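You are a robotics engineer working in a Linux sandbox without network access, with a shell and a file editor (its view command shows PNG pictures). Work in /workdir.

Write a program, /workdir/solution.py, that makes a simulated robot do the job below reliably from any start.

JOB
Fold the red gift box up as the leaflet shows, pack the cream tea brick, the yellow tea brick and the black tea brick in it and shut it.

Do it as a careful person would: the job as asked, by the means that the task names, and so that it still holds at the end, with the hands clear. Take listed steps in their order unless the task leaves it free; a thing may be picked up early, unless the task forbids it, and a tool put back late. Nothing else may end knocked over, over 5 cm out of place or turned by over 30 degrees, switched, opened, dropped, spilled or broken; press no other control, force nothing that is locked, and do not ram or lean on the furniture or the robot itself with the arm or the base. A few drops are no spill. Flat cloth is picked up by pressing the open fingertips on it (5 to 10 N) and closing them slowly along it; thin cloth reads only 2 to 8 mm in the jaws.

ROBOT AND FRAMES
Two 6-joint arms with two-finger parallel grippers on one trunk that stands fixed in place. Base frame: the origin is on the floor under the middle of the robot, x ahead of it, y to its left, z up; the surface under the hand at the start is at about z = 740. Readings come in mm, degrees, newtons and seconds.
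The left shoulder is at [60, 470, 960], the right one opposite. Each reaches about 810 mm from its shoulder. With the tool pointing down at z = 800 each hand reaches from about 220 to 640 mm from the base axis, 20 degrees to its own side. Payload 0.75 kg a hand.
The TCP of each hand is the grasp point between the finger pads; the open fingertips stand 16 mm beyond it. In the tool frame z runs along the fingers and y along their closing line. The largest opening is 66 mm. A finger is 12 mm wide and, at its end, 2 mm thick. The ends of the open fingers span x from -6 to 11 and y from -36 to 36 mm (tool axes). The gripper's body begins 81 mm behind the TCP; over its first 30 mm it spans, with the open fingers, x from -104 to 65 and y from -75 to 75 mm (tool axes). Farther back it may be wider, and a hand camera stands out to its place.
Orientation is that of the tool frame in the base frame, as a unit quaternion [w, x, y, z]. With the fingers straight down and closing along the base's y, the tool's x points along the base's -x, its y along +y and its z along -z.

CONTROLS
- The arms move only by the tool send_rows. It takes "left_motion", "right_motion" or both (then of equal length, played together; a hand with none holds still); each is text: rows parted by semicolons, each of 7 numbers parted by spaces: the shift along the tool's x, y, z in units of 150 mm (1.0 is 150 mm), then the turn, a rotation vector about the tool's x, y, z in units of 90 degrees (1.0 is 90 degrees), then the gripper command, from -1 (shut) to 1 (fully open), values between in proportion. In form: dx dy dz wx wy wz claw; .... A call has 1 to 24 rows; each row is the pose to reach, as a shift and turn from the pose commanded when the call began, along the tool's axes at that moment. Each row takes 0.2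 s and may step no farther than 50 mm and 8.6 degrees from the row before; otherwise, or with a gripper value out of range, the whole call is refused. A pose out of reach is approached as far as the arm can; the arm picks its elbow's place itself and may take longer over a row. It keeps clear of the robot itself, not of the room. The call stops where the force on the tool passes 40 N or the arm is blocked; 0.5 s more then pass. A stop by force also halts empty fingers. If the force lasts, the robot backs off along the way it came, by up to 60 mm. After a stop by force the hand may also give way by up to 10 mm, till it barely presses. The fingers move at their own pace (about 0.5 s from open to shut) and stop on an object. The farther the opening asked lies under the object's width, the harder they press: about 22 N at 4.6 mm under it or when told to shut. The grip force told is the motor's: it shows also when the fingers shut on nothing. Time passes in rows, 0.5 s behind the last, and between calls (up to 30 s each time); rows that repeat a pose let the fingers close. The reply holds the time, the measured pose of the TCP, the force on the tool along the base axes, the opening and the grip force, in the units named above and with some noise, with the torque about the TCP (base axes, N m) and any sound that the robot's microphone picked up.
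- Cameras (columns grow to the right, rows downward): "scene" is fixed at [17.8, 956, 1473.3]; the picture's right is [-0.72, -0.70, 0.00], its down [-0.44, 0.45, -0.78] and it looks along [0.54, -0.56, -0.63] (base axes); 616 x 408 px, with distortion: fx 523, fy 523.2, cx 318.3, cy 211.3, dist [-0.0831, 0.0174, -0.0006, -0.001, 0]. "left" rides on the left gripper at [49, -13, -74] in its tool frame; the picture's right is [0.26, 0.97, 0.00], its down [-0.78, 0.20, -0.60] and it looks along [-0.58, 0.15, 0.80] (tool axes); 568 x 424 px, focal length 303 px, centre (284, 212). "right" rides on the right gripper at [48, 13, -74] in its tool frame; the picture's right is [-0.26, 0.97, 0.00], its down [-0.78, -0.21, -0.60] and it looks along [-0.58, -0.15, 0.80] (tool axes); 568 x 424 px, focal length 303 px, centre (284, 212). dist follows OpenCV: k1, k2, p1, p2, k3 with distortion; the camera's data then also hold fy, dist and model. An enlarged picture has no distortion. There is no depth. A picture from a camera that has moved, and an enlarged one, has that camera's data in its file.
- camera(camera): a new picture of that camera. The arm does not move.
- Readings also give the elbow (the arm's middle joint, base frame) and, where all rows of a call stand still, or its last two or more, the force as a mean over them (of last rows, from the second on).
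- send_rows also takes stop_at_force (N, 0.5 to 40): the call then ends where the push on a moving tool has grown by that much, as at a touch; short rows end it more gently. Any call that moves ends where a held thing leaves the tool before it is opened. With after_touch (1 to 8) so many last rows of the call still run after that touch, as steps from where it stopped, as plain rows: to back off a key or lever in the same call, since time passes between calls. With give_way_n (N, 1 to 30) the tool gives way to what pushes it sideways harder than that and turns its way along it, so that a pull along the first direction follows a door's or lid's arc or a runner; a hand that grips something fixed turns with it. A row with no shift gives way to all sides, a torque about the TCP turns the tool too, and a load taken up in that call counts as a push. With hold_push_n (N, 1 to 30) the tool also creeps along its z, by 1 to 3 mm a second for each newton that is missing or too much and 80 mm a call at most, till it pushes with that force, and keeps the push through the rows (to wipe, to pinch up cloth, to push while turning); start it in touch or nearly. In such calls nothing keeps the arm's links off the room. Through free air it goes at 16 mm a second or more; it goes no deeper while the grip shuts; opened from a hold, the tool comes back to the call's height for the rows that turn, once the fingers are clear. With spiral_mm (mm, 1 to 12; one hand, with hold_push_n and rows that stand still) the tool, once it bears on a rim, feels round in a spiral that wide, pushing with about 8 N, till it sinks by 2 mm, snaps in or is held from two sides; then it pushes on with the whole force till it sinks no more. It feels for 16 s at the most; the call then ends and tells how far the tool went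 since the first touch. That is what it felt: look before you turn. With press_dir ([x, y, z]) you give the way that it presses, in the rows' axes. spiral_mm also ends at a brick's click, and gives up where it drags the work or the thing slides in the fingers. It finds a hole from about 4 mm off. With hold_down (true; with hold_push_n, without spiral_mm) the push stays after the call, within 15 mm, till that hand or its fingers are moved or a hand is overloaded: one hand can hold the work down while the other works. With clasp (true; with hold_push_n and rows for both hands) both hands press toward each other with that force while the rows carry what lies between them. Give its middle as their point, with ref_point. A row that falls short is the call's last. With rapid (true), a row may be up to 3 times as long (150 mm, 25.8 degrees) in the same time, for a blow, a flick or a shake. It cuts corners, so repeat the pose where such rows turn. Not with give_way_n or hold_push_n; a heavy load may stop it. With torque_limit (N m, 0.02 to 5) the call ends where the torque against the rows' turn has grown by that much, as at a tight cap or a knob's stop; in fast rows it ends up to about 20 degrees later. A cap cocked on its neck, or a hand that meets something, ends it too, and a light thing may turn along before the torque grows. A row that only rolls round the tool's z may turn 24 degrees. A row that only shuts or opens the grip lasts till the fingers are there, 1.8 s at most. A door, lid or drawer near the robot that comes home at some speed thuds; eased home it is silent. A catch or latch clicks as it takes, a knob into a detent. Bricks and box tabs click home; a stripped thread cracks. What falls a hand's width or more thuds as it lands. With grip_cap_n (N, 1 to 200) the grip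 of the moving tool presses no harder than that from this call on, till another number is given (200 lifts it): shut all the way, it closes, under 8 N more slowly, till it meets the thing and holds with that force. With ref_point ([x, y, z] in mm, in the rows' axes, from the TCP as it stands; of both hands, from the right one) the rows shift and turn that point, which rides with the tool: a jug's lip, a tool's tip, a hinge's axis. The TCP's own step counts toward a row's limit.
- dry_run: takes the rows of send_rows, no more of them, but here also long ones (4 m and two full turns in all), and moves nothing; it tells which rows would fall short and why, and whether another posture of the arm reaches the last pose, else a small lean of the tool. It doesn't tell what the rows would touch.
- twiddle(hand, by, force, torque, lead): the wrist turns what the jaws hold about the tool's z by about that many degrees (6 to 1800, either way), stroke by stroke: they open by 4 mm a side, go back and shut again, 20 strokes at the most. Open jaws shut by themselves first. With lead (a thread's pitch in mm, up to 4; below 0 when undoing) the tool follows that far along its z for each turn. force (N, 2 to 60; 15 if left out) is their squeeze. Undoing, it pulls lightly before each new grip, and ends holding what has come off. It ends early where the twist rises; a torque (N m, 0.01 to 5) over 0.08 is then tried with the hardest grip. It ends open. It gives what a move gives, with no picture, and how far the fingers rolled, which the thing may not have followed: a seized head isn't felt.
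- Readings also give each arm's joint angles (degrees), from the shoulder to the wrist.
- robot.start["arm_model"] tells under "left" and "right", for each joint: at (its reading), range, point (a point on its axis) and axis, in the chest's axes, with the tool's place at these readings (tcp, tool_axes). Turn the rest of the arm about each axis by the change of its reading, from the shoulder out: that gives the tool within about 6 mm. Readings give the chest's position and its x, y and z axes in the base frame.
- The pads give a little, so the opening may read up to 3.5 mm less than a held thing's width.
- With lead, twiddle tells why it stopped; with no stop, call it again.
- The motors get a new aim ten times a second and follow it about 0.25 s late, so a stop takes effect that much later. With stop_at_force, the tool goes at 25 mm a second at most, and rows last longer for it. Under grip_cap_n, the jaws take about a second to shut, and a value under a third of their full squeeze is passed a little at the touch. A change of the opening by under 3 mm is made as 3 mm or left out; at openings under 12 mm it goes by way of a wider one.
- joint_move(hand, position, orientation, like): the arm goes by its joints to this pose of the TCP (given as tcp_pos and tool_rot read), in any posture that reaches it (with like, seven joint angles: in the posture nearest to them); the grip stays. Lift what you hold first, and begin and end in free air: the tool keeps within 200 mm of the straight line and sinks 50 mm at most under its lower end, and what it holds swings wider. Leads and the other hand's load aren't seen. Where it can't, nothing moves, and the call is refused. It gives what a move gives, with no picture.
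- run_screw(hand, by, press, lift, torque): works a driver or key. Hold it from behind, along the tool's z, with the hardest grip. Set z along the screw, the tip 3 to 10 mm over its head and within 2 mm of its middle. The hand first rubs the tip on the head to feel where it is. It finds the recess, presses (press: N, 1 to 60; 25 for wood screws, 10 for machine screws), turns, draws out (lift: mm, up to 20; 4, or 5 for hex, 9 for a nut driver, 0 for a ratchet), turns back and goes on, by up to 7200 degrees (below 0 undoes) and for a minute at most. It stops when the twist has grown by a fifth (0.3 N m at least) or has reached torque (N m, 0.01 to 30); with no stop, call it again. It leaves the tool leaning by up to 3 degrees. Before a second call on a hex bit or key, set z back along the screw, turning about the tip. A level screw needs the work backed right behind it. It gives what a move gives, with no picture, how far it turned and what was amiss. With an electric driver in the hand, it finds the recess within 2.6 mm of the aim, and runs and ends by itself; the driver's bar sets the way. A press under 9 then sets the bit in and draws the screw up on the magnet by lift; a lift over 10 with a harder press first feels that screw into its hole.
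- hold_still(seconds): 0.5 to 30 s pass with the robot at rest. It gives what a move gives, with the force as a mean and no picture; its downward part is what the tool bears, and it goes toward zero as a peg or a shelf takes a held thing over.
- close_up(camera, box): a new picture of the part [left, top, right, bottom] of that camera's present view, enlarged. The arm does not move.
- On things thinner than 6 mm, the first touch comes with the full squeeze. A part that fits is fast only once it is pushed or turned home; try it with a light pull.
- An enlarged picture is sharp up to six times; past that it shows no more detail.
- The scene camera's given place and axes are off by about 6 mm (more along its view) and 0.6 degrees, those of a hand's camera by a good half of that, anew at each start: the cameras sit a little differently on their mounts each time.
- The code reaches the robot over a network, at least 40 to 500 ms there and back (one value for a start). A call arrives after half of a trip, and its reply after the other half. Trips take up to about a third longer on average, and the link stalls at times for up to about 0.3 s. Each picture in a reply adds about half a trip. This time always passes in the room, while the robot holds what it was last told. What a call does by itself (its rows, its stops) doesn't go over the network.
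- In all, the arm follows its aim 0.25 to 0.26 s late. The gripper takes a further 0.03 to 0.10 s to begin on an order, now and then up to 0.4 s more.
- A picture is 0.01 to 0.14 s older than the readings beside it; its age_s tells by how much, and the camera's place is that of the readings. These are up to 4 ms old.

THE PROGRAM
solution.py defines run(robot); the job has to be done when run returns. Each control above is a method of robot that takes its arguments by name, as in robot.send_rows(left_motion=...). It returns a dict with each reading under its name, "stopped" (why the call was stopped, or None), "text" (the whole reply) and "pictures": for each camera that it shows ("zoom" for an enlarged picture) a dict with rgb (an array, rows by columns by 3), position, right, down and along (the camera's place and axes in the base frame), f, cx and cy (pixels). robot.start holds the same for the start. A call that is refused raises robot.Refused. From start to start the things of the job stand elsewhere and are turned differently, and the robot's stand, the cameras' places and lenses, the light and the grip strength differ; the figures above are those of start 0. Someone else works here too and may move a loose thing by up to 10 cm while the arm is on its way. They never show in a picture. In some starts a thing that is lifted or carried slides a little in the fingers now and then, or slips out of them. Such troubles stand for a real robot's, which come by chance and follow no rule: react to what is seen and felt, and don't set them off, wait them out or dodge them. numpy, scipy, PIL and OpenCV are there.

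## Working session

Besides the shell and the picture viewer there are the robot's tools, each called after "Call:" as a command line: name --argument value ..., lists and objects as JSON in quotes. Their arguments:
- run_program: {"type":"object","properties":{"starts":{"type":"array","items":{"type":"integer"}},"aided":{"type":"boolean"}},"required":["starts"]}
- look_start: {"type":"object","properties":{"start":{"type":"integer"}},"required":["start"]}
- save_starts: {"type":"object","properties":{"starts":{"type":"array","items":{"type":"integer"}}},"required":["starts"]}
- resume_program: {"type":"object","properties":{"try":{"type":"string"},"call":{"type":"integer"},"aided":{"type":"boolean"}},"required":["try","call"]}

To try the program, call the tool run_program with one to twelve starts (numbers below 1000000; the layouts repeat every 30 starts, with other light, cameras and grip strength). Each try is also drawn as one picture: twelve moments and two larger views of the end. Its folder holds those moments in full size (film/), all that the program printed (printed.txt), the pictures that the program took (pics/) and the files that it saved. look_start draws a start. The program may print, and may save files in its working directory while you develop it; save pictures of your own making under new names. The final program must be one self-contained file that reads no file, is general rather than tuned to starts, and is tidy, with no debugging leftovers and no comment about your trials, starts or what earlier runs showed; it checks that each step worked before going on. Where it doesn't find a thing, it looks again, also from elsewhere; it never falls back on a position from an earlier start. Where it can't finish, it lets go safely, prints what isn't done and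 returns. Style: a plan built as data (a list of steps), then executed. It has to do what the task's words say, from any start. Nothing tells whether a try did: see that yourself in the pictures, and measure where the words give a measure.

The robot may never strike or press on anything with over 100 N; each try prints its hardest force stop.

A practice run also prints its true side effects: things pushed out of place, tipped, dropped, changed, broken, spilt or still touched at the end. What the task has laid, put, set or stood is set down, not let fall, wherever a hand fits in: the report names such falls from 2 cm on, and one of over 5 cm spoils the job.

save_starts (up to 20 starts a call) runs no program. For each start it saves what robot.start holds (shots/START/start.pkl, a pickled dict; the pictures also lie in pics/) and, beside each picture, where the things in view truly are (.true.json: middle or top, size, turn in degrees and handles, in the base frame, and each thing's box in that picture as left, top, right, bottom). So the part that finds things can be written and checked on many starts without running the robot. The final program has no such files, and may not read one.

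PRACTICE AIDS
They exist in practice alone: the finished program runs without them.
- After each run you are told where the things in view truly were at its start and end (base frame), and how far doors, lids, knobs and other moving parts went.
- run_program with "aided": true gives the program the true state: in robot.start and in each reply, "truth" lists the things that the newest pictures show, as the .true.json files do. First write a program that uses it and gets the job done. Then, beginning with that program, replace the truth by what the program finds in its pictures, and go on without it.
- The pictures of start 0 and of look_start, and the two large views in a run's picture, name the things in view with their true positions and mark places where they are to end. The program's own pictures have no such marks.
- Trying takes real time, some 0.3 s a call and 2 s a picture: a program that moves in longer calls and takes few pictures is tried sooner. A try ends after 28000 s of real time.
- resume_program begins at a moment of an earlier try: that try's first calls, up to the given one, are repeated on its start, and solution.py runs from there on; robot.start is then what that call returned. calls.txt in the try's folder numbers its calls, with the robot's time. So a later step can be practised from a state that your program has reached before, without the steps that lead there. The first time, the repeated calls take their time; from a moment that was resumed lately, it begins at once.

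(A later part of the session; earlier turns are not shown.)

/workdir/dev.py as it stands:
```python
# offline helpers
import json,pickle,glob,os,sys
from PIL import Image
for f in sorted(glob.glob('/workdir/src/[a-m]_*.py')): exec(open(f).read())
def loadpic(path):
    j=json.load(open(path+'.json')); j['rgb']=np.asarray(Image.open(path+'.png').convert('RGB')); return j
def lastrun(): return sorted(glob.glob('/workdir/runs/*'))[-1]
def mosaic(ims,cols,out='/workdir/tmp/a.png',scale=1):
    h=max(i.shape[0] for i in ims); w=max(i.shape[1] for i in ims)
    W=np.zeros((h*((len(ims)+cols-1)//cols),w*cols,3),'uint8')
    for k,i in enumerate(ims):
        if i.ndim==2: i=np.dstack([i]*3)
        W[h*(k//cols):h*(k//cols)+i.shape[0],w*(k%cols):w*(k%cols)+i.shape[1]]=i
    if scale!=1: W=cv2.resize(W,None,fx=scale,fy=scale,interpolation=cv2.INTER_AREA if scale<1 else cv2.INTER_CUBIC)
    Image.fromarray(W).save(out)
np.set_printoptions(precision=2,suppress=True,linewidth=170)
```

```bash
cd /workdir && cat src/j_folds.py
```

```text
# ---------------------------------------------------------------- folding

def mirrored(how, side):
    """A hold that is given for work on the right side, for work on either."""
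    u, v, z = how.spot
    return how if side == "right" else Hold((-u, v, z), 180 - how.toward, how.lean, 180 - how.roll, how.force)


def part(rig, hand):
    """Ends a piece of work: the holding hand lets go and both rise."""
    if rig.arms[OTHER[hand]].pressing:
        withdraw(rig, OTHER[hand], 60)
    for name in (hand, OTHER[hand]):
        rise(rig, name)


def gape(angles, name, point):
    return on_panel(name, angles, point)[0][2]


def start_side(rig, side):
    """Rocks a side up by its back ear, so that it stays open wide enough for a finger."""
    panel, top = PANELS[side + " side"], 36
    grip = ear_grip(side, -14)
    ways = handy(rig, side, [Way(about(panel.pivot - MID * UP, panel.axis, angle) @ grip, 0, -4 * UP) for angle in range(0, top + 1, 4)])
    pinch_ear(rig, side, ways[0].pose)
    rig.work(side, ways[1:] + ways[-2:2:-2])
    rig.belief.set_fold(side + " side", springs_back_to(top), 4)
    rig.work(side, [Way(shift(3 * UP) @ ways[4].pose, 48)] * 2, cap=NO_CAP)
    withdraw(rig, side)
    part(rig, side)


def sweep(rig, hand, name, top, radius, along, holder):
    """Slides a finger under a panel and sweeps it over to an angle, from which it springs back."""
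    panel, angles = PANELS[name], rig.belief.angles
    toward, was, foot = bearing(panel.out), angles[name], panel.pivot + along - MID * UP

    def way(angle):
        point, normal = on_panel(name, {name: angle}, foot + radius * panel.out)
        load = 150 / radius * np.clip((angle - was) / (13 + 0.7 * abs(was)), 0, 1)
        return straddle(toward, np.interp(angle, [20, 90], [48, 35]), point, np.interp(angle, [20, 90], [60, 24]), load * normal)

    first, rest = max(was - 15, 0), springs_back_to(top)
    ways = handy(rig, hand, [way(angle) for angle in np.linspace(first, top, int((top - first) / 8) + 2)])
    gap = panel.length - radius
    outside = moved(ways[0], (gap + 14) * panel.out)
    approach(rig, hand, moved(outside, 22 * UP))
    touch = max(gap - 0.9 * gape(rig.belief.angles, name, foot + panel.length * panel.out), 0)
    rig.work(hand, [outside])
    rig.work(hand, [moved(ways[0], touch * panel.out)], speed=6)
    hold(rig, OTHER[hand], holder)
    rig.belief.set_fold(name, rest, 6)
    follow(rig, hand, ways, chunk=5, within=2)
    back = [Way(way.pose) for way in ways[:int(len(ways) * (rest - 14 - first) / (top - first)) - 1:-1]]
    rig.work(hand, back + [moved(back[-1], 18 * panel.out + 45 * UP)], speed=14)
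    part(rig, hand)


def turn_ear(rig, side, end, holder):
    """Takes an ear of a raised side by its faces and turns it inward with the wrist."""
    name, angles, top = f"{side} {end} ear", rig.belief.angles, 150
    v, was = 85 * PANELS[name].out[1], angles[name]
    ways = handy(rig, side, [Way(edge_grip({**angles, name: angle}, name, v)) for angle in np.linspace(was, top, 22)])
    hold(rig, OTHER[side], holder)
    pinch_edge(rig, side, ways[0].pose)
    rig.belief.set_fold(name, springs_back_to(top), 6)
    rig.work(side, ways + ways[:int(21 * (90 - was) / (top - was)) - 1:-1], speed=24)
    release(rig, side, 22)
    part(rig, side)


def flatten_ear(rig, side, holder):
    """Squeezes a back ear flat against its side, so that it springs back to square and clears the back wall."""
    name, angles, s = side + " back ear", rig.belief.angles, SIGN[side]

    def way(angle, gap=0.0):
        poses = panel_poses({**angles, name: angle})
        outside = -8 * np.cos(np.radians(angle) / 2) - gap
        ear, wall = apply(poses[name], (s * 127.5, 86.2, outside)), apply(poses[side + " side"], (s * 127.5, 30.2, outside))
        return Way(tip_at(axes(-s * poses[side + " side"][:3, 0], wall - ear), (ear + wall) / 2), np.linalg.norm(wall - ear))

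    ways = handy(rig, side, [way(angles[name], 5)] + [way(angle) for angle in np.linspace(angles[name], 170, 8)])
    hold(rig, OTHER[side], holder)
    approach(rig, side, moved(ways[0], 35 * UP))
    rig.belief.set_fold(name, 92, 6)
    rig.work(side, ways + [ways[-1]._replace(opening=0)] * 3, speed=18)
    rig.work(side, [way._replace(opening=way.opening + 3) for way in ways[::-1]] + [moved(ways[0], 45 * UP)], speed=24)
    part(rig, side)


def start_crease(rig, crease, top, holder):
    """Tips the tray toward a flat panel that is held down, so that the panel afterwards gapes off the table."""
    panel, wall = PANELS[crease], edge_grip(rig.belief.angles, "left side", 35)
    grip = about(apply(wall, TIP), panel.axis, 12) @ wall
    ways = handy(rig, "left", [Way(about(panel.pivot, panel.axis, -angle) @ grip, 0, -3 * UP) for angle in np.linspace(0, top, 7)])
    pinch_edge(rig, "left", ways[0].pose)
    hold(rig, "right", holder)
    rig.belief.set_fold(crease, springs_back_to(top) - 1, 3)
    rig.work("left", ways[1:] + ways[-1:] * 2 + [Way(way.pose) for way in ways[::-2]])
    withdraw(rig, "right", 50)
    release(rig, "left", 22)
    part(rig, "left")


def kink(rig, holder):
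    """Bends the inner wall up from the held front wall, so that it leans inward when that is raised."""
    def way(angle):
        point, normal = on_panel("inner", {"top": 0.6 * angle, "inner": 0.4 * angle}, (22, -147.3, 0))
        return straddle(270, 38, point, np.interp(angle, [30, 80], [40, 16]), (6 + angle / 25) * normal * (angle > 0))

    ways = handy(rig, "right", [way(angle) for angle in range(0, 126, 5)])
    approach(rig, "right", moved(ways[0], 20 * UP - 22 * V))
    rig.work("right", [moved(ways[0], -22 * V)])
    rig.work("right", [moved(ways[0], -V)], speed=6)
    hold(rig, "left", holder)
    rig.belief.set_fold("top", 55, 8)
    rig.belief.set_fold("inner", 0, 3)
    back = [Way(way.pose, way.opening) for way in ways[:8:-2]]
    rig.work("right", ways + back + [moved(back[-1], 20 * UP - 25 * V)])
    part(rig, "right")


def clamp(outer, inner, push=NO_PUSH):
    """Fingers round the front wall, with their tips at these places (v, z)."""
    run = np.subtract(inner, outer)
    return straddle(270, bearing(run), np.r_[0, outer], np.linalg.norm(run), push)


def roll_way(hang, radius):
    """One fingertip backs the front wall; the other is on the inner wall, which hangs so many degrees below level."""
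    c, s = np.cos(np.radians(hang)), np.sin(np.radians(hang))
    v = np.interp(hang, [0, 50], [-65.5, -63])
    inner = (v + np.interp(hang, [-40, 0], [4, 7]) + radius * c + 1.5 * s, np.interp(hang, [-40, 0], [51, 46.5]) - radius * s + 1.5 * c)
    push = (0, np.interp(hang, [-40, 0, 20], [6, 3, 0]), -np.interp(hang, [-40, 0, 15, 50, 80], [0, 5, 10, 8, 4]))
    return clamp((v, min(np.interp(hang, [-45, 0, 20, 45, 90], [33, 32, 29, 23, 15.5]), inner[1])), inner, push)


def roll_over(rig, holder):
    """Raises the front wall, rolls the inner wall over the ears and squeezes it in till its tabs click."""
    belief, hand = rig.belief, "right"
    raising = [straddle(270, 40, point, 64, normal * (4 + angle / 60) * (angle > 0)) for angle in range(0, 85, 6)
               for point, normal in [on_panel("front", {"front": angle}, (0, -100.5, 0))]]
    over = [straddle(270, lean, (0, -65.5, 33), opening, 6 * V) for lean, opening in ((46, 64), (52, 64), (59, 64), (59, 56), (59, 50), (59, 50))]
    rolling = [roll_way(hang, 31) for hang in range(-42, 25, 6)]
    sinking = [roll_way(25 + 7 * k, 34 + k) for k in range(6)] + [clamp((-63, 9), (-38, 7), -4 * UP), clamp((-63, 8), (-38, 5), -4 * UP)]
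    ways = iter(handy(rig, hand, raising + over + rolling + sinking))
    raising, over, rolling, sinking = ([next(ways) for _ in stage] for stage in (raising, over, rolling, sinking))
    first = int(np.clip((belief.angles["front"] - 15) / 6, 0, 10))
    edge = min(corner[1] for ring in outlines(belief.angles)[1:4] for corner in ring)
    outside = moved(raising[first], min(edge - 8 + 100.5, -16) * V)
    hold(rig, "left", holder)
    approach(rig, hand, moved(outside, 20 * UP))
    rig.work(hand, [outside])
    rig.work(hand, raising[first:first + 1], speed=6)
    rig.work(hand, raising[first + 1:])
    extra = follow(rig, hand, over + rolling, tries=3)
    withdraw(rig, "left", 70)
    follow(rig, hand, sinking, chunk=2, extra=extra)
    for fold, angle in (("front", 90), ("top", 82), ("inner", 97), ("left side", 89), ("right side", 89),
                        ("left front ear", 89), ("right front ear", 89)):
        belief.set_fold(fold, angle, 3)
    seat_tabs(rig, sinking[-1])


def seat_tabs(rig, low):
    hand, clicks = "right", rig.clicks
    rig.work(hand, [low._replace(opening=0)] * 3, cap=NO_CAP)
    check_grip(rig, hand, (5, 13))
    upright = Way(tip_at(axes(-UP, low.pose[:3, 1]), apply(rig.arms[hand].tool, TIP) * 0))
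    tip = apply(inv(rig.belief.box), rig.arms[hand].tip)
    for z in (tip[2], 24, 32, 32):
        way = moved(upright, (0, tip[1], z))
        rig.work(hand, [way, way._replace(opening=0), way._replace(opening=0)])
        follow(rig, hand, [Way(shift(-3 * UP) @ way.pose, 0, -22 * UP)] * 2, tries=1)
        rig.work(hand, [way._replace(opening=22)] * 2)
        if rig.clicks >= clicks + 2:
            break
    withdraw(rig, hand, 50)
    part(rig, hand)


def hook_way(back, lid, lean, radius):
    point, normal = on_panel("lid", {"back": back, "lid": lid}, (20, 106.5 + radius, 0))
    return straddle(90, lean, point, 64, 3 * normal)


def raise_back(rig, holder):
    """Lifts the lid by its far end till the back wall stands; both creases then keep a part of their bend."""
    back, lid = max(rig.belief.angles["back"], 0), rig.belief.angles["lid"]
    ways = [hook_way(angle, lid + min((angle - back) / 2, 12), np.interp(angle, [0, 40], [42, 50]), np.interp(angle, [back, 60], [103, 92]))
            for angle in np.linspace(back, 90, 14)]
    ways = handy(rig, "left", ways + [hook_way(90, angle, 50, np.interp(angle, [20, 50], [92, 84])) for angle in np.linspace(25, 52, 5)])
    hold(rig, "right", holder)
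    low = moved(ways[0], -min(apply(ways[0].pose, TIP)[2] - 23, 5) * UP)
    approach(rig, "left", Way(shift(40 * V + 25 * UP) @ low.pose, 64))
    rig.work("left", [Way(shift(40 * V) @ low.pose)])
    rig.work("left", [Way(low.pose)], speed=7)
    rig.belief.set_fold("back", 40, 8)
    rig.belief.set_fold("lid", 22, 8)
    rig.work("left", ways + [Way(way.pose) for way in ways[:3:-1]])
    withdraw(rig, "left", 75)
    part(rig, "left")


def vee_way(back, lid, push):
    """The upper fingertip is on the lid; once the back wall stands, the lower one is behind it."""
    radius = np.interp(back + lid, [60, 110, 135, 156], [85, 66, 55, 50])
    point, normal = on_panel("lid", {"back": back, "lid": lid}, (20, 106.5 + radius, -1.5))
    lean = 50 if back + lid < 125 else np.degrees(np.arccos(np.clip((64.5 - point[1]) / 60, 0.64, 0.93)))
    return Way(tip_at(leaning(90, lean), point, -60), 60, push * normal)


def pusher_way(lid, flap, push, off=0.0):
    """Closed fingertips on the outside of the lid's flap."""
    radius = np.interp(lid, [70, 76], [28, 22])
    point, normal = on_panel("flap", {"back": 90, "lid": lid, "flap": flap}, (-15, 219.5 + radius, -1.5 - off))
    return straddle(270, 48, point, 0, push * normal)


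TUCK = [(57, 60), (58, 75), (60, 92), (61, 109), (62, 109), (65, 109), (68, 109), (71, 109), (73.5, 108), (76, 106)]


def shut(rig, holder):
    """The left hand brings the lid down while the right one bends the flap in behind the front wall.

    The flap is bent no farther than it must be: its spring against the front wall is what keeps the lid shut.
    """
    belief, left, right = rig.belief, rig.arms["left"], rig.arms["right"]
    back, lid, flap = (belief.angles[fold] for fold in ("back", "lid", "flap"))
    rising = [vee_way(angle, lid + 10 * (angle - back) / (90 - back), 3) for angle in np.linspace(back, 90, 9)]
    rising += [vee_way(90, angle, 4) for angle in np.linspace(min(lid + 14, 45), 45, 3)]
    leaning_over = [vee_way(90, angle, 6) for angle in (50, 55, 60)]
    lowering = [vee_way(90, max(angle, 60), 0) for angle, _ in TUCK]
    closing = [vee_way(90, angle, 3) for angle in (80, 84, 88, 90, 91)]
    ways = iter(handy(rig, "left", rising + leaning_over + lowering + closing))
    rising, leaning_over, lowering, closing = ([next(ways) for _ in stage] for stage in (rising, leaning_over, lowering, closing))
    pushing = handy(rig, "right", [pusher_way(53, flap, 0, 20)] + [pusher_way(a, b, 9 * np.clip((b - flap) / 45, 0, 1)) for a, b in TUCK])
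    hold(rig, "right", holder)
    approach(rig, "left", Way(shift(44 * V - 4 * UP) @ rising[0].pose, 60))
    rig.work("left", rising)
    right.pressing = 0.0
    rig.go("right", [moved(Way(right.goal), belief.box[:3, :3] @ (0, -45, 12))])
    rig.work("left", leaning_over)
    rig.work("right", [moved(pushing[0], (0, -30, -5)), pushing[0]])
    box, slide, extra = belief.box, 0.0, {hand: np.zeros(3) for hand in HANDS}
    for vee, pusher in zip(lowering, pushing[1:]):
        force = np.linalg.norm(pusher.push)
        ways = {"left": placed(box, [vee._replace(push=np.array([0, -0.85 * force, -3]))])[0],
                "right": placed(box @ shift(slide * V), [pusher])[0]}
        rig.play({hand: rig.arms[hand].track([way._replace(push=limited(way.push + extra[hand], 20))], 12) for hand, way in ways.items()})
        behind = max(apply(inv(box) @ left.tool, TIP + side * left.width / 2 * V)[1] for side in (1, -1))
        slide = behind - 63 if force > 5 else 0.0
        ways["right"] = placed(box @ shift(slide * V), [pusher])[0]
        for hand, way in ways.items():
            extra[hand] += 0.55 * rig.arms[hand].stiffness() @ (apply(way.pose, TIP) - rig.arms[hand].tip)
    withdraw(rig, "right", 70)
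    for fold, angle in (("back", 88), ("lid", 92), ("flap", 86)):
        belief.set_fold(fold, angle, 3)
    follow(rig, "left", closing, chunk=1, within=2)
    rig.work("left", [Way(shift(rise_by * (UP + V / 2)) @ closing[-1].pose) for rise_by in (8, 50)])
    part(rig, "left")


# ---------------------------------------------------------------- the bricks

BRICK_WIDTHS = (38, 48)
WAITING = [flat(x, -255, 90) for x in (340, 430, 520)]


def brick_grip(lean):
    """In the brick's frame; the hand's camera is on its +y side."""
    return tip_at(leaning(90, lean, -90), 8 * UP)


def is_aside(brick):
    return apply(brick, block((-22, 22), (-38, 38), (0,)))[:, 1].max() < -215


def carrying_plan(rig, colour, places, leans):
    """The easiest way to take a brick to one of these places: the grip and the tool's poses there and here."""
    arm, options = rig.arms["right"], []
    for lean in leans:
        grip = brick_grip(lean)
        for here in (rig.bricks[colour] @ flat(0, 0, turn) @ grip for turn in (0, 180)):
            for there in (place @ grip for place in places):
                poses = [shift(up * UP) @ blend(here, there, s) for s, up in ((0, 0), (0, 45), (0.5, 45), (1, 45), (1, 0))]
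                roll = abs(arm.chain.inverse(here)[0][5] - arm.chain.inverse(there)[0][5])
                if roll < 170 and all(arm.room(T) > 3 and has_space(T) for T in poses):
                    corners = np.vstack([apply(T, HAND_CORNERS) for T in poses])
                    overhang = corners[corners[:, 1] < -180, 0].max(initial=0) - 600
                    options.append((abs(lean) + roll / 20 + max(overhang, 0), grip, here, there))
    return min(options, key=lambda option: option[0])[1:] if options else None


def pick(rig, colour, grip, here):
    """Looks at a brick from above, takes it and returns the tool's pose there."""
    planned = here @ inv(grip)
    travel(rig, "right", Way(shift(45 * UP) @ here, FULL_OPENING))
    del rig.bricks[colour]
    seen = spot(rig, planned, 130).get(colour)
    if seen is None:
        raise Trouble(f"the {colour} brick is not where it was")
    rig.bricks[colour] = seen
    seen = max((seen, seen @ flat(0, 0, 180)), key=lambda T: T[:3, 0] @ planned[:3, 0])
    if np.linalg.norm(seen[:3, 3] - planned[:3, 3]) > 20 or abs(wrap(yaw_of(seen) - yaw_of(planned))) > 15:
        raise Trouble(f"the {colour} brick has been moved")
    here = seen @ grip
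    rig.go("right", [Way(shift(18 * UP) @ here, 60)])
    rig.settle("right", 2)
    rig.go("right", [Way(here)])
    rig.go("right", [Way(here, 0)] * 2, cap=15)
    check_grip(rig, "right", BRICK_WIDTHS)
    return here


def set_down(rig, colour, there, plane):
    """Lowers the brick, lets go and looks where it lies."""
    rig.go("right", [Way(shift(4 * UP) @ there), Way(there, None, -2 * UP)], speed=14)
    rig.go("right", [Way(there, 51)] * 2, cap=NO_CAP)
    rig.go("right", [Way(shift(20 * UP) @ there), Way(shift(55 * UP) @ there, FULL_OPENING)], speed=16)
    rig.bricks.pop(colour, None)
    seen = spot(rig, plane, 90).get(colour)
    rise(rig, "right")
    if seen is None:
        raise Trouble(f"the {colour} brick is not where it was put")
    rig.bricks[colour] = seen


def lay_aside(rig, colour):
    """Puts a brick to the right, out of the blank's way."""
    for other in COLOURS:
        find_brick(rig, other)
    if is_aside(rig.bricks[colour]):
        return
    others = [T[:2, 3] for name, T in rig.bricks.items() if name != colour]
    free = [T for T in WAITING if all(np.linalg.norm(T[:2, 3] - other) > 84 for other in others)]
    free = free or [max(WAITING, key=lambda T: min(np.linalg.norm(T[:2, 3] - other) for other in others))]
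    places = [shift(rig.belief.table * UP) @ T @ flat(0, 0, turn) for T in free for turn in (0, 180)]
    plan = carrying_plan(rig, colour, places, (0, 15, -15, 28, -28, 38))
    if plan is None:
        draw_near(rig, rig.bricks.pop(colour) @ shift(BRICK[2] * UP), rig.arms["right"].chain.shoulder)
        return lay_aside(rig, colour)
    grip, here, there = plan
    here = pick(rig, colour, grip, here)
    rig.go("right", [Way(shift(30 * UP) @ T) for T in (here, there)], speed=22)
    check_grip(rig, "right", BRICK_WIDTHS)
    set_down(rig, colour, there, there @ inv(grip))


def pack(rig, colour, u):
    """Sets a brick on the box's floor, crosswise at this place."""
    belief, place = rig.belief, flat(u, 3, 0, CARD)
    find_brick(rig, colour)
    plan = carrying_plan(rig, colour, [belief.box @ place], (0,))
    if plan is None:
        raise Trouble(f"the {colour} brick is out of reach")
    grip, here, there = plan
    stow(rig, "left")
    here = pick(rig, colour, grip, here)
    rig.go("right", [Way(shift(57 * UP) @ here), Way(shift(54 * UP) @ there)], speed=20)
    check_grip(rig, "right", BRICK_WIDTHS)
    rig.bricks[colour] = rig.arms["right"].tool @ inv(grip)
    look(rig, "right")
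    set_down(rig, colour, belief.box @ place @ grip, belief.box @ place)


def is_packed(rig, colour):
    if colour not in rig.bricks:
        return False
    corners = apply(inv(rig.belief.box) @ rig.bricks[colour], block((-22, 22), (-38, 38), (0,)))
    return bool(np.all(np.abs(corners[:, :2]) < (90, 54)))
```

```bash
cd /workdir && cat src/k_plan.py src/n_dbg.py sn.py; ls old tmp | head -100
```

```text
# ---------------------------------------------------------------- the plan

COLOURS = ("cream", "yellow", "black")

# Where the box lies for each part of the work, so that both hands reach it leaning to their own sides.
SIDES, FRONT, WINGS, LID = flat(375, 0, -90), flat(405, 20, 0), flat(350, 0, -90), flat(400, -70, 0)

SIDE_HOLD = Hold((0, 0, 1), 180, 25, 90, 22)
EAR_HOLD = Hold((-50, -10, 1), 150, 15, 135, 20)
FRONT_HOLD = Hold((20, -76, 1), 270, 25, 180, 20)
KINK_HOLD = Hold((-25, -89, 1), 90, 42, 0, 24)
FLOOR_HOLD = Hold((0, 15, 1), 75, 35, 135, 24)
LID_HOLD = Hold((45, 130, 1), 30, 15, 45, 22)
WING_HOLD = Hold((-25, 172, 1), 180, 25, 0, 24)
FLAP_HOLD = Hold((-20, 150, 1), 270, 35, 0, 24)
WALL_HOLD = Hold((-18, -53, 47.5), 270, 40, 180, 13)

# A step: its name, where the box must lie, what to do, and the range of angles for each fold that shows it done.
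Step = namedtuple("Step", "what place act folds done", defaults=({}, None))


def make_plan():
    plan = [Step("find the blank", None, get_bearings)]
    plan += [Step(f"lay the {colour} brick aside", None, partial(lay_aside, colour=colour)) for colour in COLOURS]
    plan += [Step("calibrate the arms at the work place", SIDES, calibrate)]
    for side in HANDS:
        name = side + " side"
        plan += [Step(f"start the {name}", SIDES, partial(start_side, side=side), {name: (6, 110)})]
    for side in HANDS:
        name = side + " side"
        act = partial(sweep, hand=side, name=name, top=146, radius=35, along=0 * V, holder=mirrored(SIDE_HOLD, side))
        plan += [Step(f"fold the {name} up", SIDES, act, {name: (70, 100)})]
    for side in HANDS:
        holder = mirrored(EAR_HOLD, side)
        plan += [Step(f"turn the {side} {end} ear in", SIDES, partial(turn_ear, side=side, end=end, holder=holder),
                      {f"{side} {end} ear": (66, 105)}) for end in ("front", "back")]
        plan += [Step(f"square the {side} back ear", SIDES, partial(flatten_ear, side=side, holder=holder), {side + " back ear": (85, 105)})]
    plan += [Step("start the front wall", FRONT, partial(start_crease, crease="front", top=32, holder=FRONT_HOLD), {"front": (3.5, 110)}),
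             Step("bend the inner wall", FRONT, partial(kink, holder=KINK_HOLD), {"top": (42, 110)}),
             Step("lock the front wall", FRONT, partial(roll_over, holder=FLOOR_HOLD), {"front": (80, 100)}, lambda rig: rig.clicks >= 2),
             Step("start the lid", WINGS, partial(start_crease, crease="lid", top=30, holder=LID_HOLD), {"lid": (4, 60)})]
    for side in HANDS:
        name = side + " wing"
        act = partial(sweep, hand=side, name=name, top=178, radius=27, along=12 * V, holder=mirrored(WING_HOLD, side))
        plan += [Step(f"fold the {name} up", WINGS, act, {name: (86, 105)})]
    plan += [Step("fold the flap up", LID, partial(sweep, hand="left", name="flap", top=100, radius=27, along=0 * U, holder=FLAP_HOLD),
                  {"flap": (35, 100)}),
             Step("raise the back wall", LID, partial(raise_back, holder=WALL_HOLD), {"back": (25, 100), "lid": (10, 100)})]
    plan += [Step(f"pack the {colour} brick", LID, partial(pack, colour=colour, u=u), {}, partial(is_packed, colour=colour))
             for colour, u in zip(COLOURS, (-52, 0, 52))]
    plan += [Step("shut the lid", LID, partial(shut, holder=WALL_HOLD), {"back": (82, 98), "lid": (84, 100)})]
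    return plan


PLAN = make_plan()
TRIES = 4


def let_go(rig):
    """Opens the fingers a little and takes both hands back and up, out of the work."""
    for hand, arm in rig.arms.items():
        try:
            if not arm.pressing:
                rig.go(hand, [Way(arm.goal, arm.width + 12)] * 2, cap=NO_CAP)
            if arm.tip[2] < raised(rig, hand, arm.goal)[2, 3] - 25:
                withdraw(rig, hand, 60)
            rise(rig, hand)
        except Trouble as trouble:
            print(f"the {hand} hand could not back off: {trouble}")


def is_done(rig, step):
    angles = rig.belief.angles
    return all(low <= angles[fold] <= high for fold, (low, high) in step.folds.items()) and (step.done is None or step.done(rig))


def attempt(rig, step, again):
    if again and step.place is not None:
        survey(rig, step.folds)
        if step.folds and is_done(rig, step):
            return True
    if step.place is not None:
        bring(rig, step.place)
    step.act(rig)
    if step.folds:
        survey(rig, step.folds)
    return is_done(rig, step)


def carry_out(rig, step):
    for count in range(TRIES):
        try:
            if attempt(rig, step, count > 0):
                return True
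            print(f"{step.what}: the check shows it not done")
        except Trouble as trouble:
            print(f"{step.what}: {trouble}")
            let_go(rig)
    return False


def run(robot):
    rig = Rig(robot)
    for number, step in enumerate(PLAN):
        if not carry_out(rig, step):
            print("Not done:", "; ".join(left.what for left in PLAN[number:]))
            return
    print("The box is folded, packed and shut.")
import pickle,os,sys
from PIL import Image
np.set_printoptions(precision=1,suppress=True,linewidth=200)
TN={'front':'front wall','top':'wall top','inner':'inner wall','back':'back wall','flap':'lid flap','left wing':'left lid wing','right wing':'right lid wing'}
class Spy:
    """counts calls, remembers the truth"""
    def __init__(s,robot,n=0): s.r=robot; s.n=n; s.start=robot.start; s.Refused=robot.Refused; s.truth={}; s.keep(robot.start); s.log=[]
    def keep(s,r):
        s.fresh=set()
        for t in r.get('truth') or []:
            if t['name']!='tea brick': s.truth[t['name']]=t; s.fresh.add(t['name'])
        s.bricks=[t for t in r.get('truth') or [] if t['name']=='tea brick']
        if 'clock' in r: s.clock=r['clock']
    def __getattr__(s,name):
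        def call(**k):
            s.n+=1
            r=getattr(s.r,name)(**k); s.keep(r); s.last=r
            extra=[l for l in r['text'].splitlines() if not l.startswith(('clock','left_','right_','chest','left joints','right joints')) and 'times; it' not in l and 'stops so far' not in l]
            if extra and name not in('camera','close_up'): print('   [%d]'%s.n,extra)
            return r
        return call
    def angles(s):
        return {f:s.truth['red gift box '+TN.get(f,f)]['now'] for f in FOLDS if 'red gift box '+TN.get(f,f) in s.fresh}
    def show(s,tag=''):
        b=s.truth['red gift box']
        print('[%d %.0fs]'%(s.n,s.clock),tag,'box',[int(a) for a in b['centre']],int(b['yaw']),'tilt',b['tilt'],' '.join('%s=%d'%(''.join(w[0] for w in f.split()) if ' ' in f else f,a) for f,a in s.angles().items() if abs(a)>.5))
def save(rig,tag):
    r=rig.robot; rig.robot=None
    pickle.dump((r.n,rig),open(f'ck_{r.n}.pkl','wb')) if False else pickle.dump((r.n,{k:v for k,v in rig.__dict__.items() if k not in('belief','arms')},{k:v for k,v in rig.belief.__dict__.items() if k!='chains'},{h:{k:v for k,v in a.__dict__.items() if k not in('chain','belief')} for h,a in rig.arms.items()},{h:a.chain.__dict__ for h,a in rig.arms.items()}),open(f'ck_{r.n}.pkl','wb'))
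    rig.robot=r; print('checkpoint',tag,'call',r.n)
def load(robot,path):
    n,rd,bd,ad,cd=pickle.load(open('/workdir/runs/'+path,'rb'))
    rig=Rig.__new__(Rig); rig.__dict__.update(rd); rig.robot=Spy(robot,n)
    ch={}
    for h in HANDS: ch[h]=Chain.__new__(Chain); ch[h].__dict__.update(cd[h])
    rig.belief=Belief.__new__(Belief); rig.belief.__dict__.update(bd); rig.belief.chains=ch; rig.arms={}
    for h in HANDS:
        a=Arm.__new__(Arm); a.__dict__.update(ad[h]); a.chain=ch[h]; a.belief=rig.belief; rig.arms[h]=a
    return rig
def snap(rig,tag,at=(0,0,20),size=170):
    """scene close-up round a point of the box frame; prints the truth"""
    if not hasattr(rig,'scene'): return
    v=View('scene',rig.scene); P=apply(inv(v.read),apply(rig.belief.box,at)); u=v.project(P); w=size*v.f[0]/P[2]
    w=max(w,52); box=[int(max(u[0]-w,0)),int(max(u[1]-w*.66,0)),int(min(u[0]+w,v.width)),int(min(u[1]+w*.66,v.height))]
    im=np.ascontiguousarray(rig.robot.close_up(camera='scene',box=box)['pictures']['zoom']['rgb'])
    im=np.uint8(255*np.clip(im/np.percentile(im,99),0,1)**.7)
    cv2.putText(im,'%d %s'%(rig.robot.n,tag),(4,18),0,.6,(255,255,0),2); Image.fromarray(im).save('snap_%04d.jpg'%rig.robot.n)
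    rig.robot.show(tag)
def overlay(rig,view,tag=''):
    be=rig.belief; C=inv(be.box)@be.camera(view)[0]; im=np.uint8(255*np.clip(view.rgb/np.percentile(view.rgb,99),0,1)**.7)
    (pts,own,nrm,tg),_=match_rim(view,C,be.angles,3); poses=panel_poses(be.angles)
    for n,P in PANELS.items():
        X=apply(inv(C)@poses[n],np.c_[P.outline,np.full(len(P.outline),MID)])
        if X[:,2].min()>10: cv2.polylines(im,[np.int32(view.project(X)*16)],True,(0,255,255),1,cv2.LINE_AA,4)
    for t in tg: im[int(np.clip(t[1]+.5,0,view.height-1)),int(np.clip(t[0]+.5,0,view.width-1))]=(255,255,0)
    cv2.putText(im,'%d %s %s'%(rig.robot.n,view.name,tag),(4,18),0,.6,(255,255,0),2); Image.fromarray(im).save('snap_%04d%s.jpg'%(rig.robot.n,view.name[0]))
def hand_pose(tip,z,y):
    R=axes(z,y); return pose(R,np.asarray(tip)-R@TIP)
def best(rig,hand,T):
    F=T@about(TIP,UP,180)
    return max((T,F),key=lambda A:min(rig.arms[hand].chain.inverse(A)[1],20)-abs(rig.arms[hand].chain.inverse(A)[0][5])/20)
def look_pose(rig,hand,target,far,lean,roll):
    ch=rig.arms[hand].chain; out=unit(np.r_[(target-ch.shoulder)[:2],0]); side=np.cross(UP,out)
    R=rot(side,-lean[0])@rot(out,lean[1])@rot(UP,roll)@axes(-UP,side)
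    sight=R@unit([-.4,0,.9])
    return pose(R,target-far*sight-R@camera_mount(hand)[:3,3])
def lift(T,z): return pose(None,z*UP)@T
def st(rig,h,tag=''):
    a=rig.arms[h]; B=inv(rig.belief.box); print(' ',tag,h[0],apply(B@a.tool,TIP+[0,a.width/2,0]),apply(B@a.tool,TIP-[0,a.width/2,0]),'w',a.width,'F',a.force.round(),'g',rig.robot.last.get(h+'_finger_force'),ang(rig))
def ang(rig):
    b=rig.robot.truth['red gift box']
    now=rig.robot.angles(); old=LASTANG.copy(); LASTANG.update({f:a for f,a in now.items() if abs(a-old.get(f,0))>.9})
    return '| %s t%s '%([int(c) for c in b['centre'][:2]],b['tilt'])+' '.join('%s=%.0f'%(''.join(w[0] for w in f.split()) if ' ' in f else f,a) for f,a in now.items() if abs(a-old.get(f,0))>.9)
LASTANG={}
def true_box(rig):
    b=rig.robot.truth['red gift box']; rig.belief.set_box(flat(*b['centre'][:2],b['yaw']),1,1); B=rig.belief.box
    return B,B[:3,0],B[:3,1]
# mosaic of snaps of the last run: sn.py [first [last [cols [scale]]]]
from dev import *
run=os.environ.get('RUN'); run=glob.glob('/workdir/runs/'+run+'*')[0] if run else lastrun()
a=[float(x) for x in sys.argv[1:]]+[0,9999,3,.8][len(sys.argv)-1:]
fs=[f for f in sorted(glob.glob(run+'/snap_*.jpg')) if a[0]<=int(os.path.basename(f)[5:9])<=a[1]]
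mosaic([np.asarray(Image.open(f)) for f in fs],int(a[2]),scale=a[3]); print(len(fs))
old:
n_exp.py
src1
x_1.py
x_2.py
x_calib.py
x_fric.py

tmp:
a.png
b.py
cal.pkl
l.py
m.py
m0.png
m1.png
q.py
t.py
t1.py
top.py
v1.py
v2.py
```

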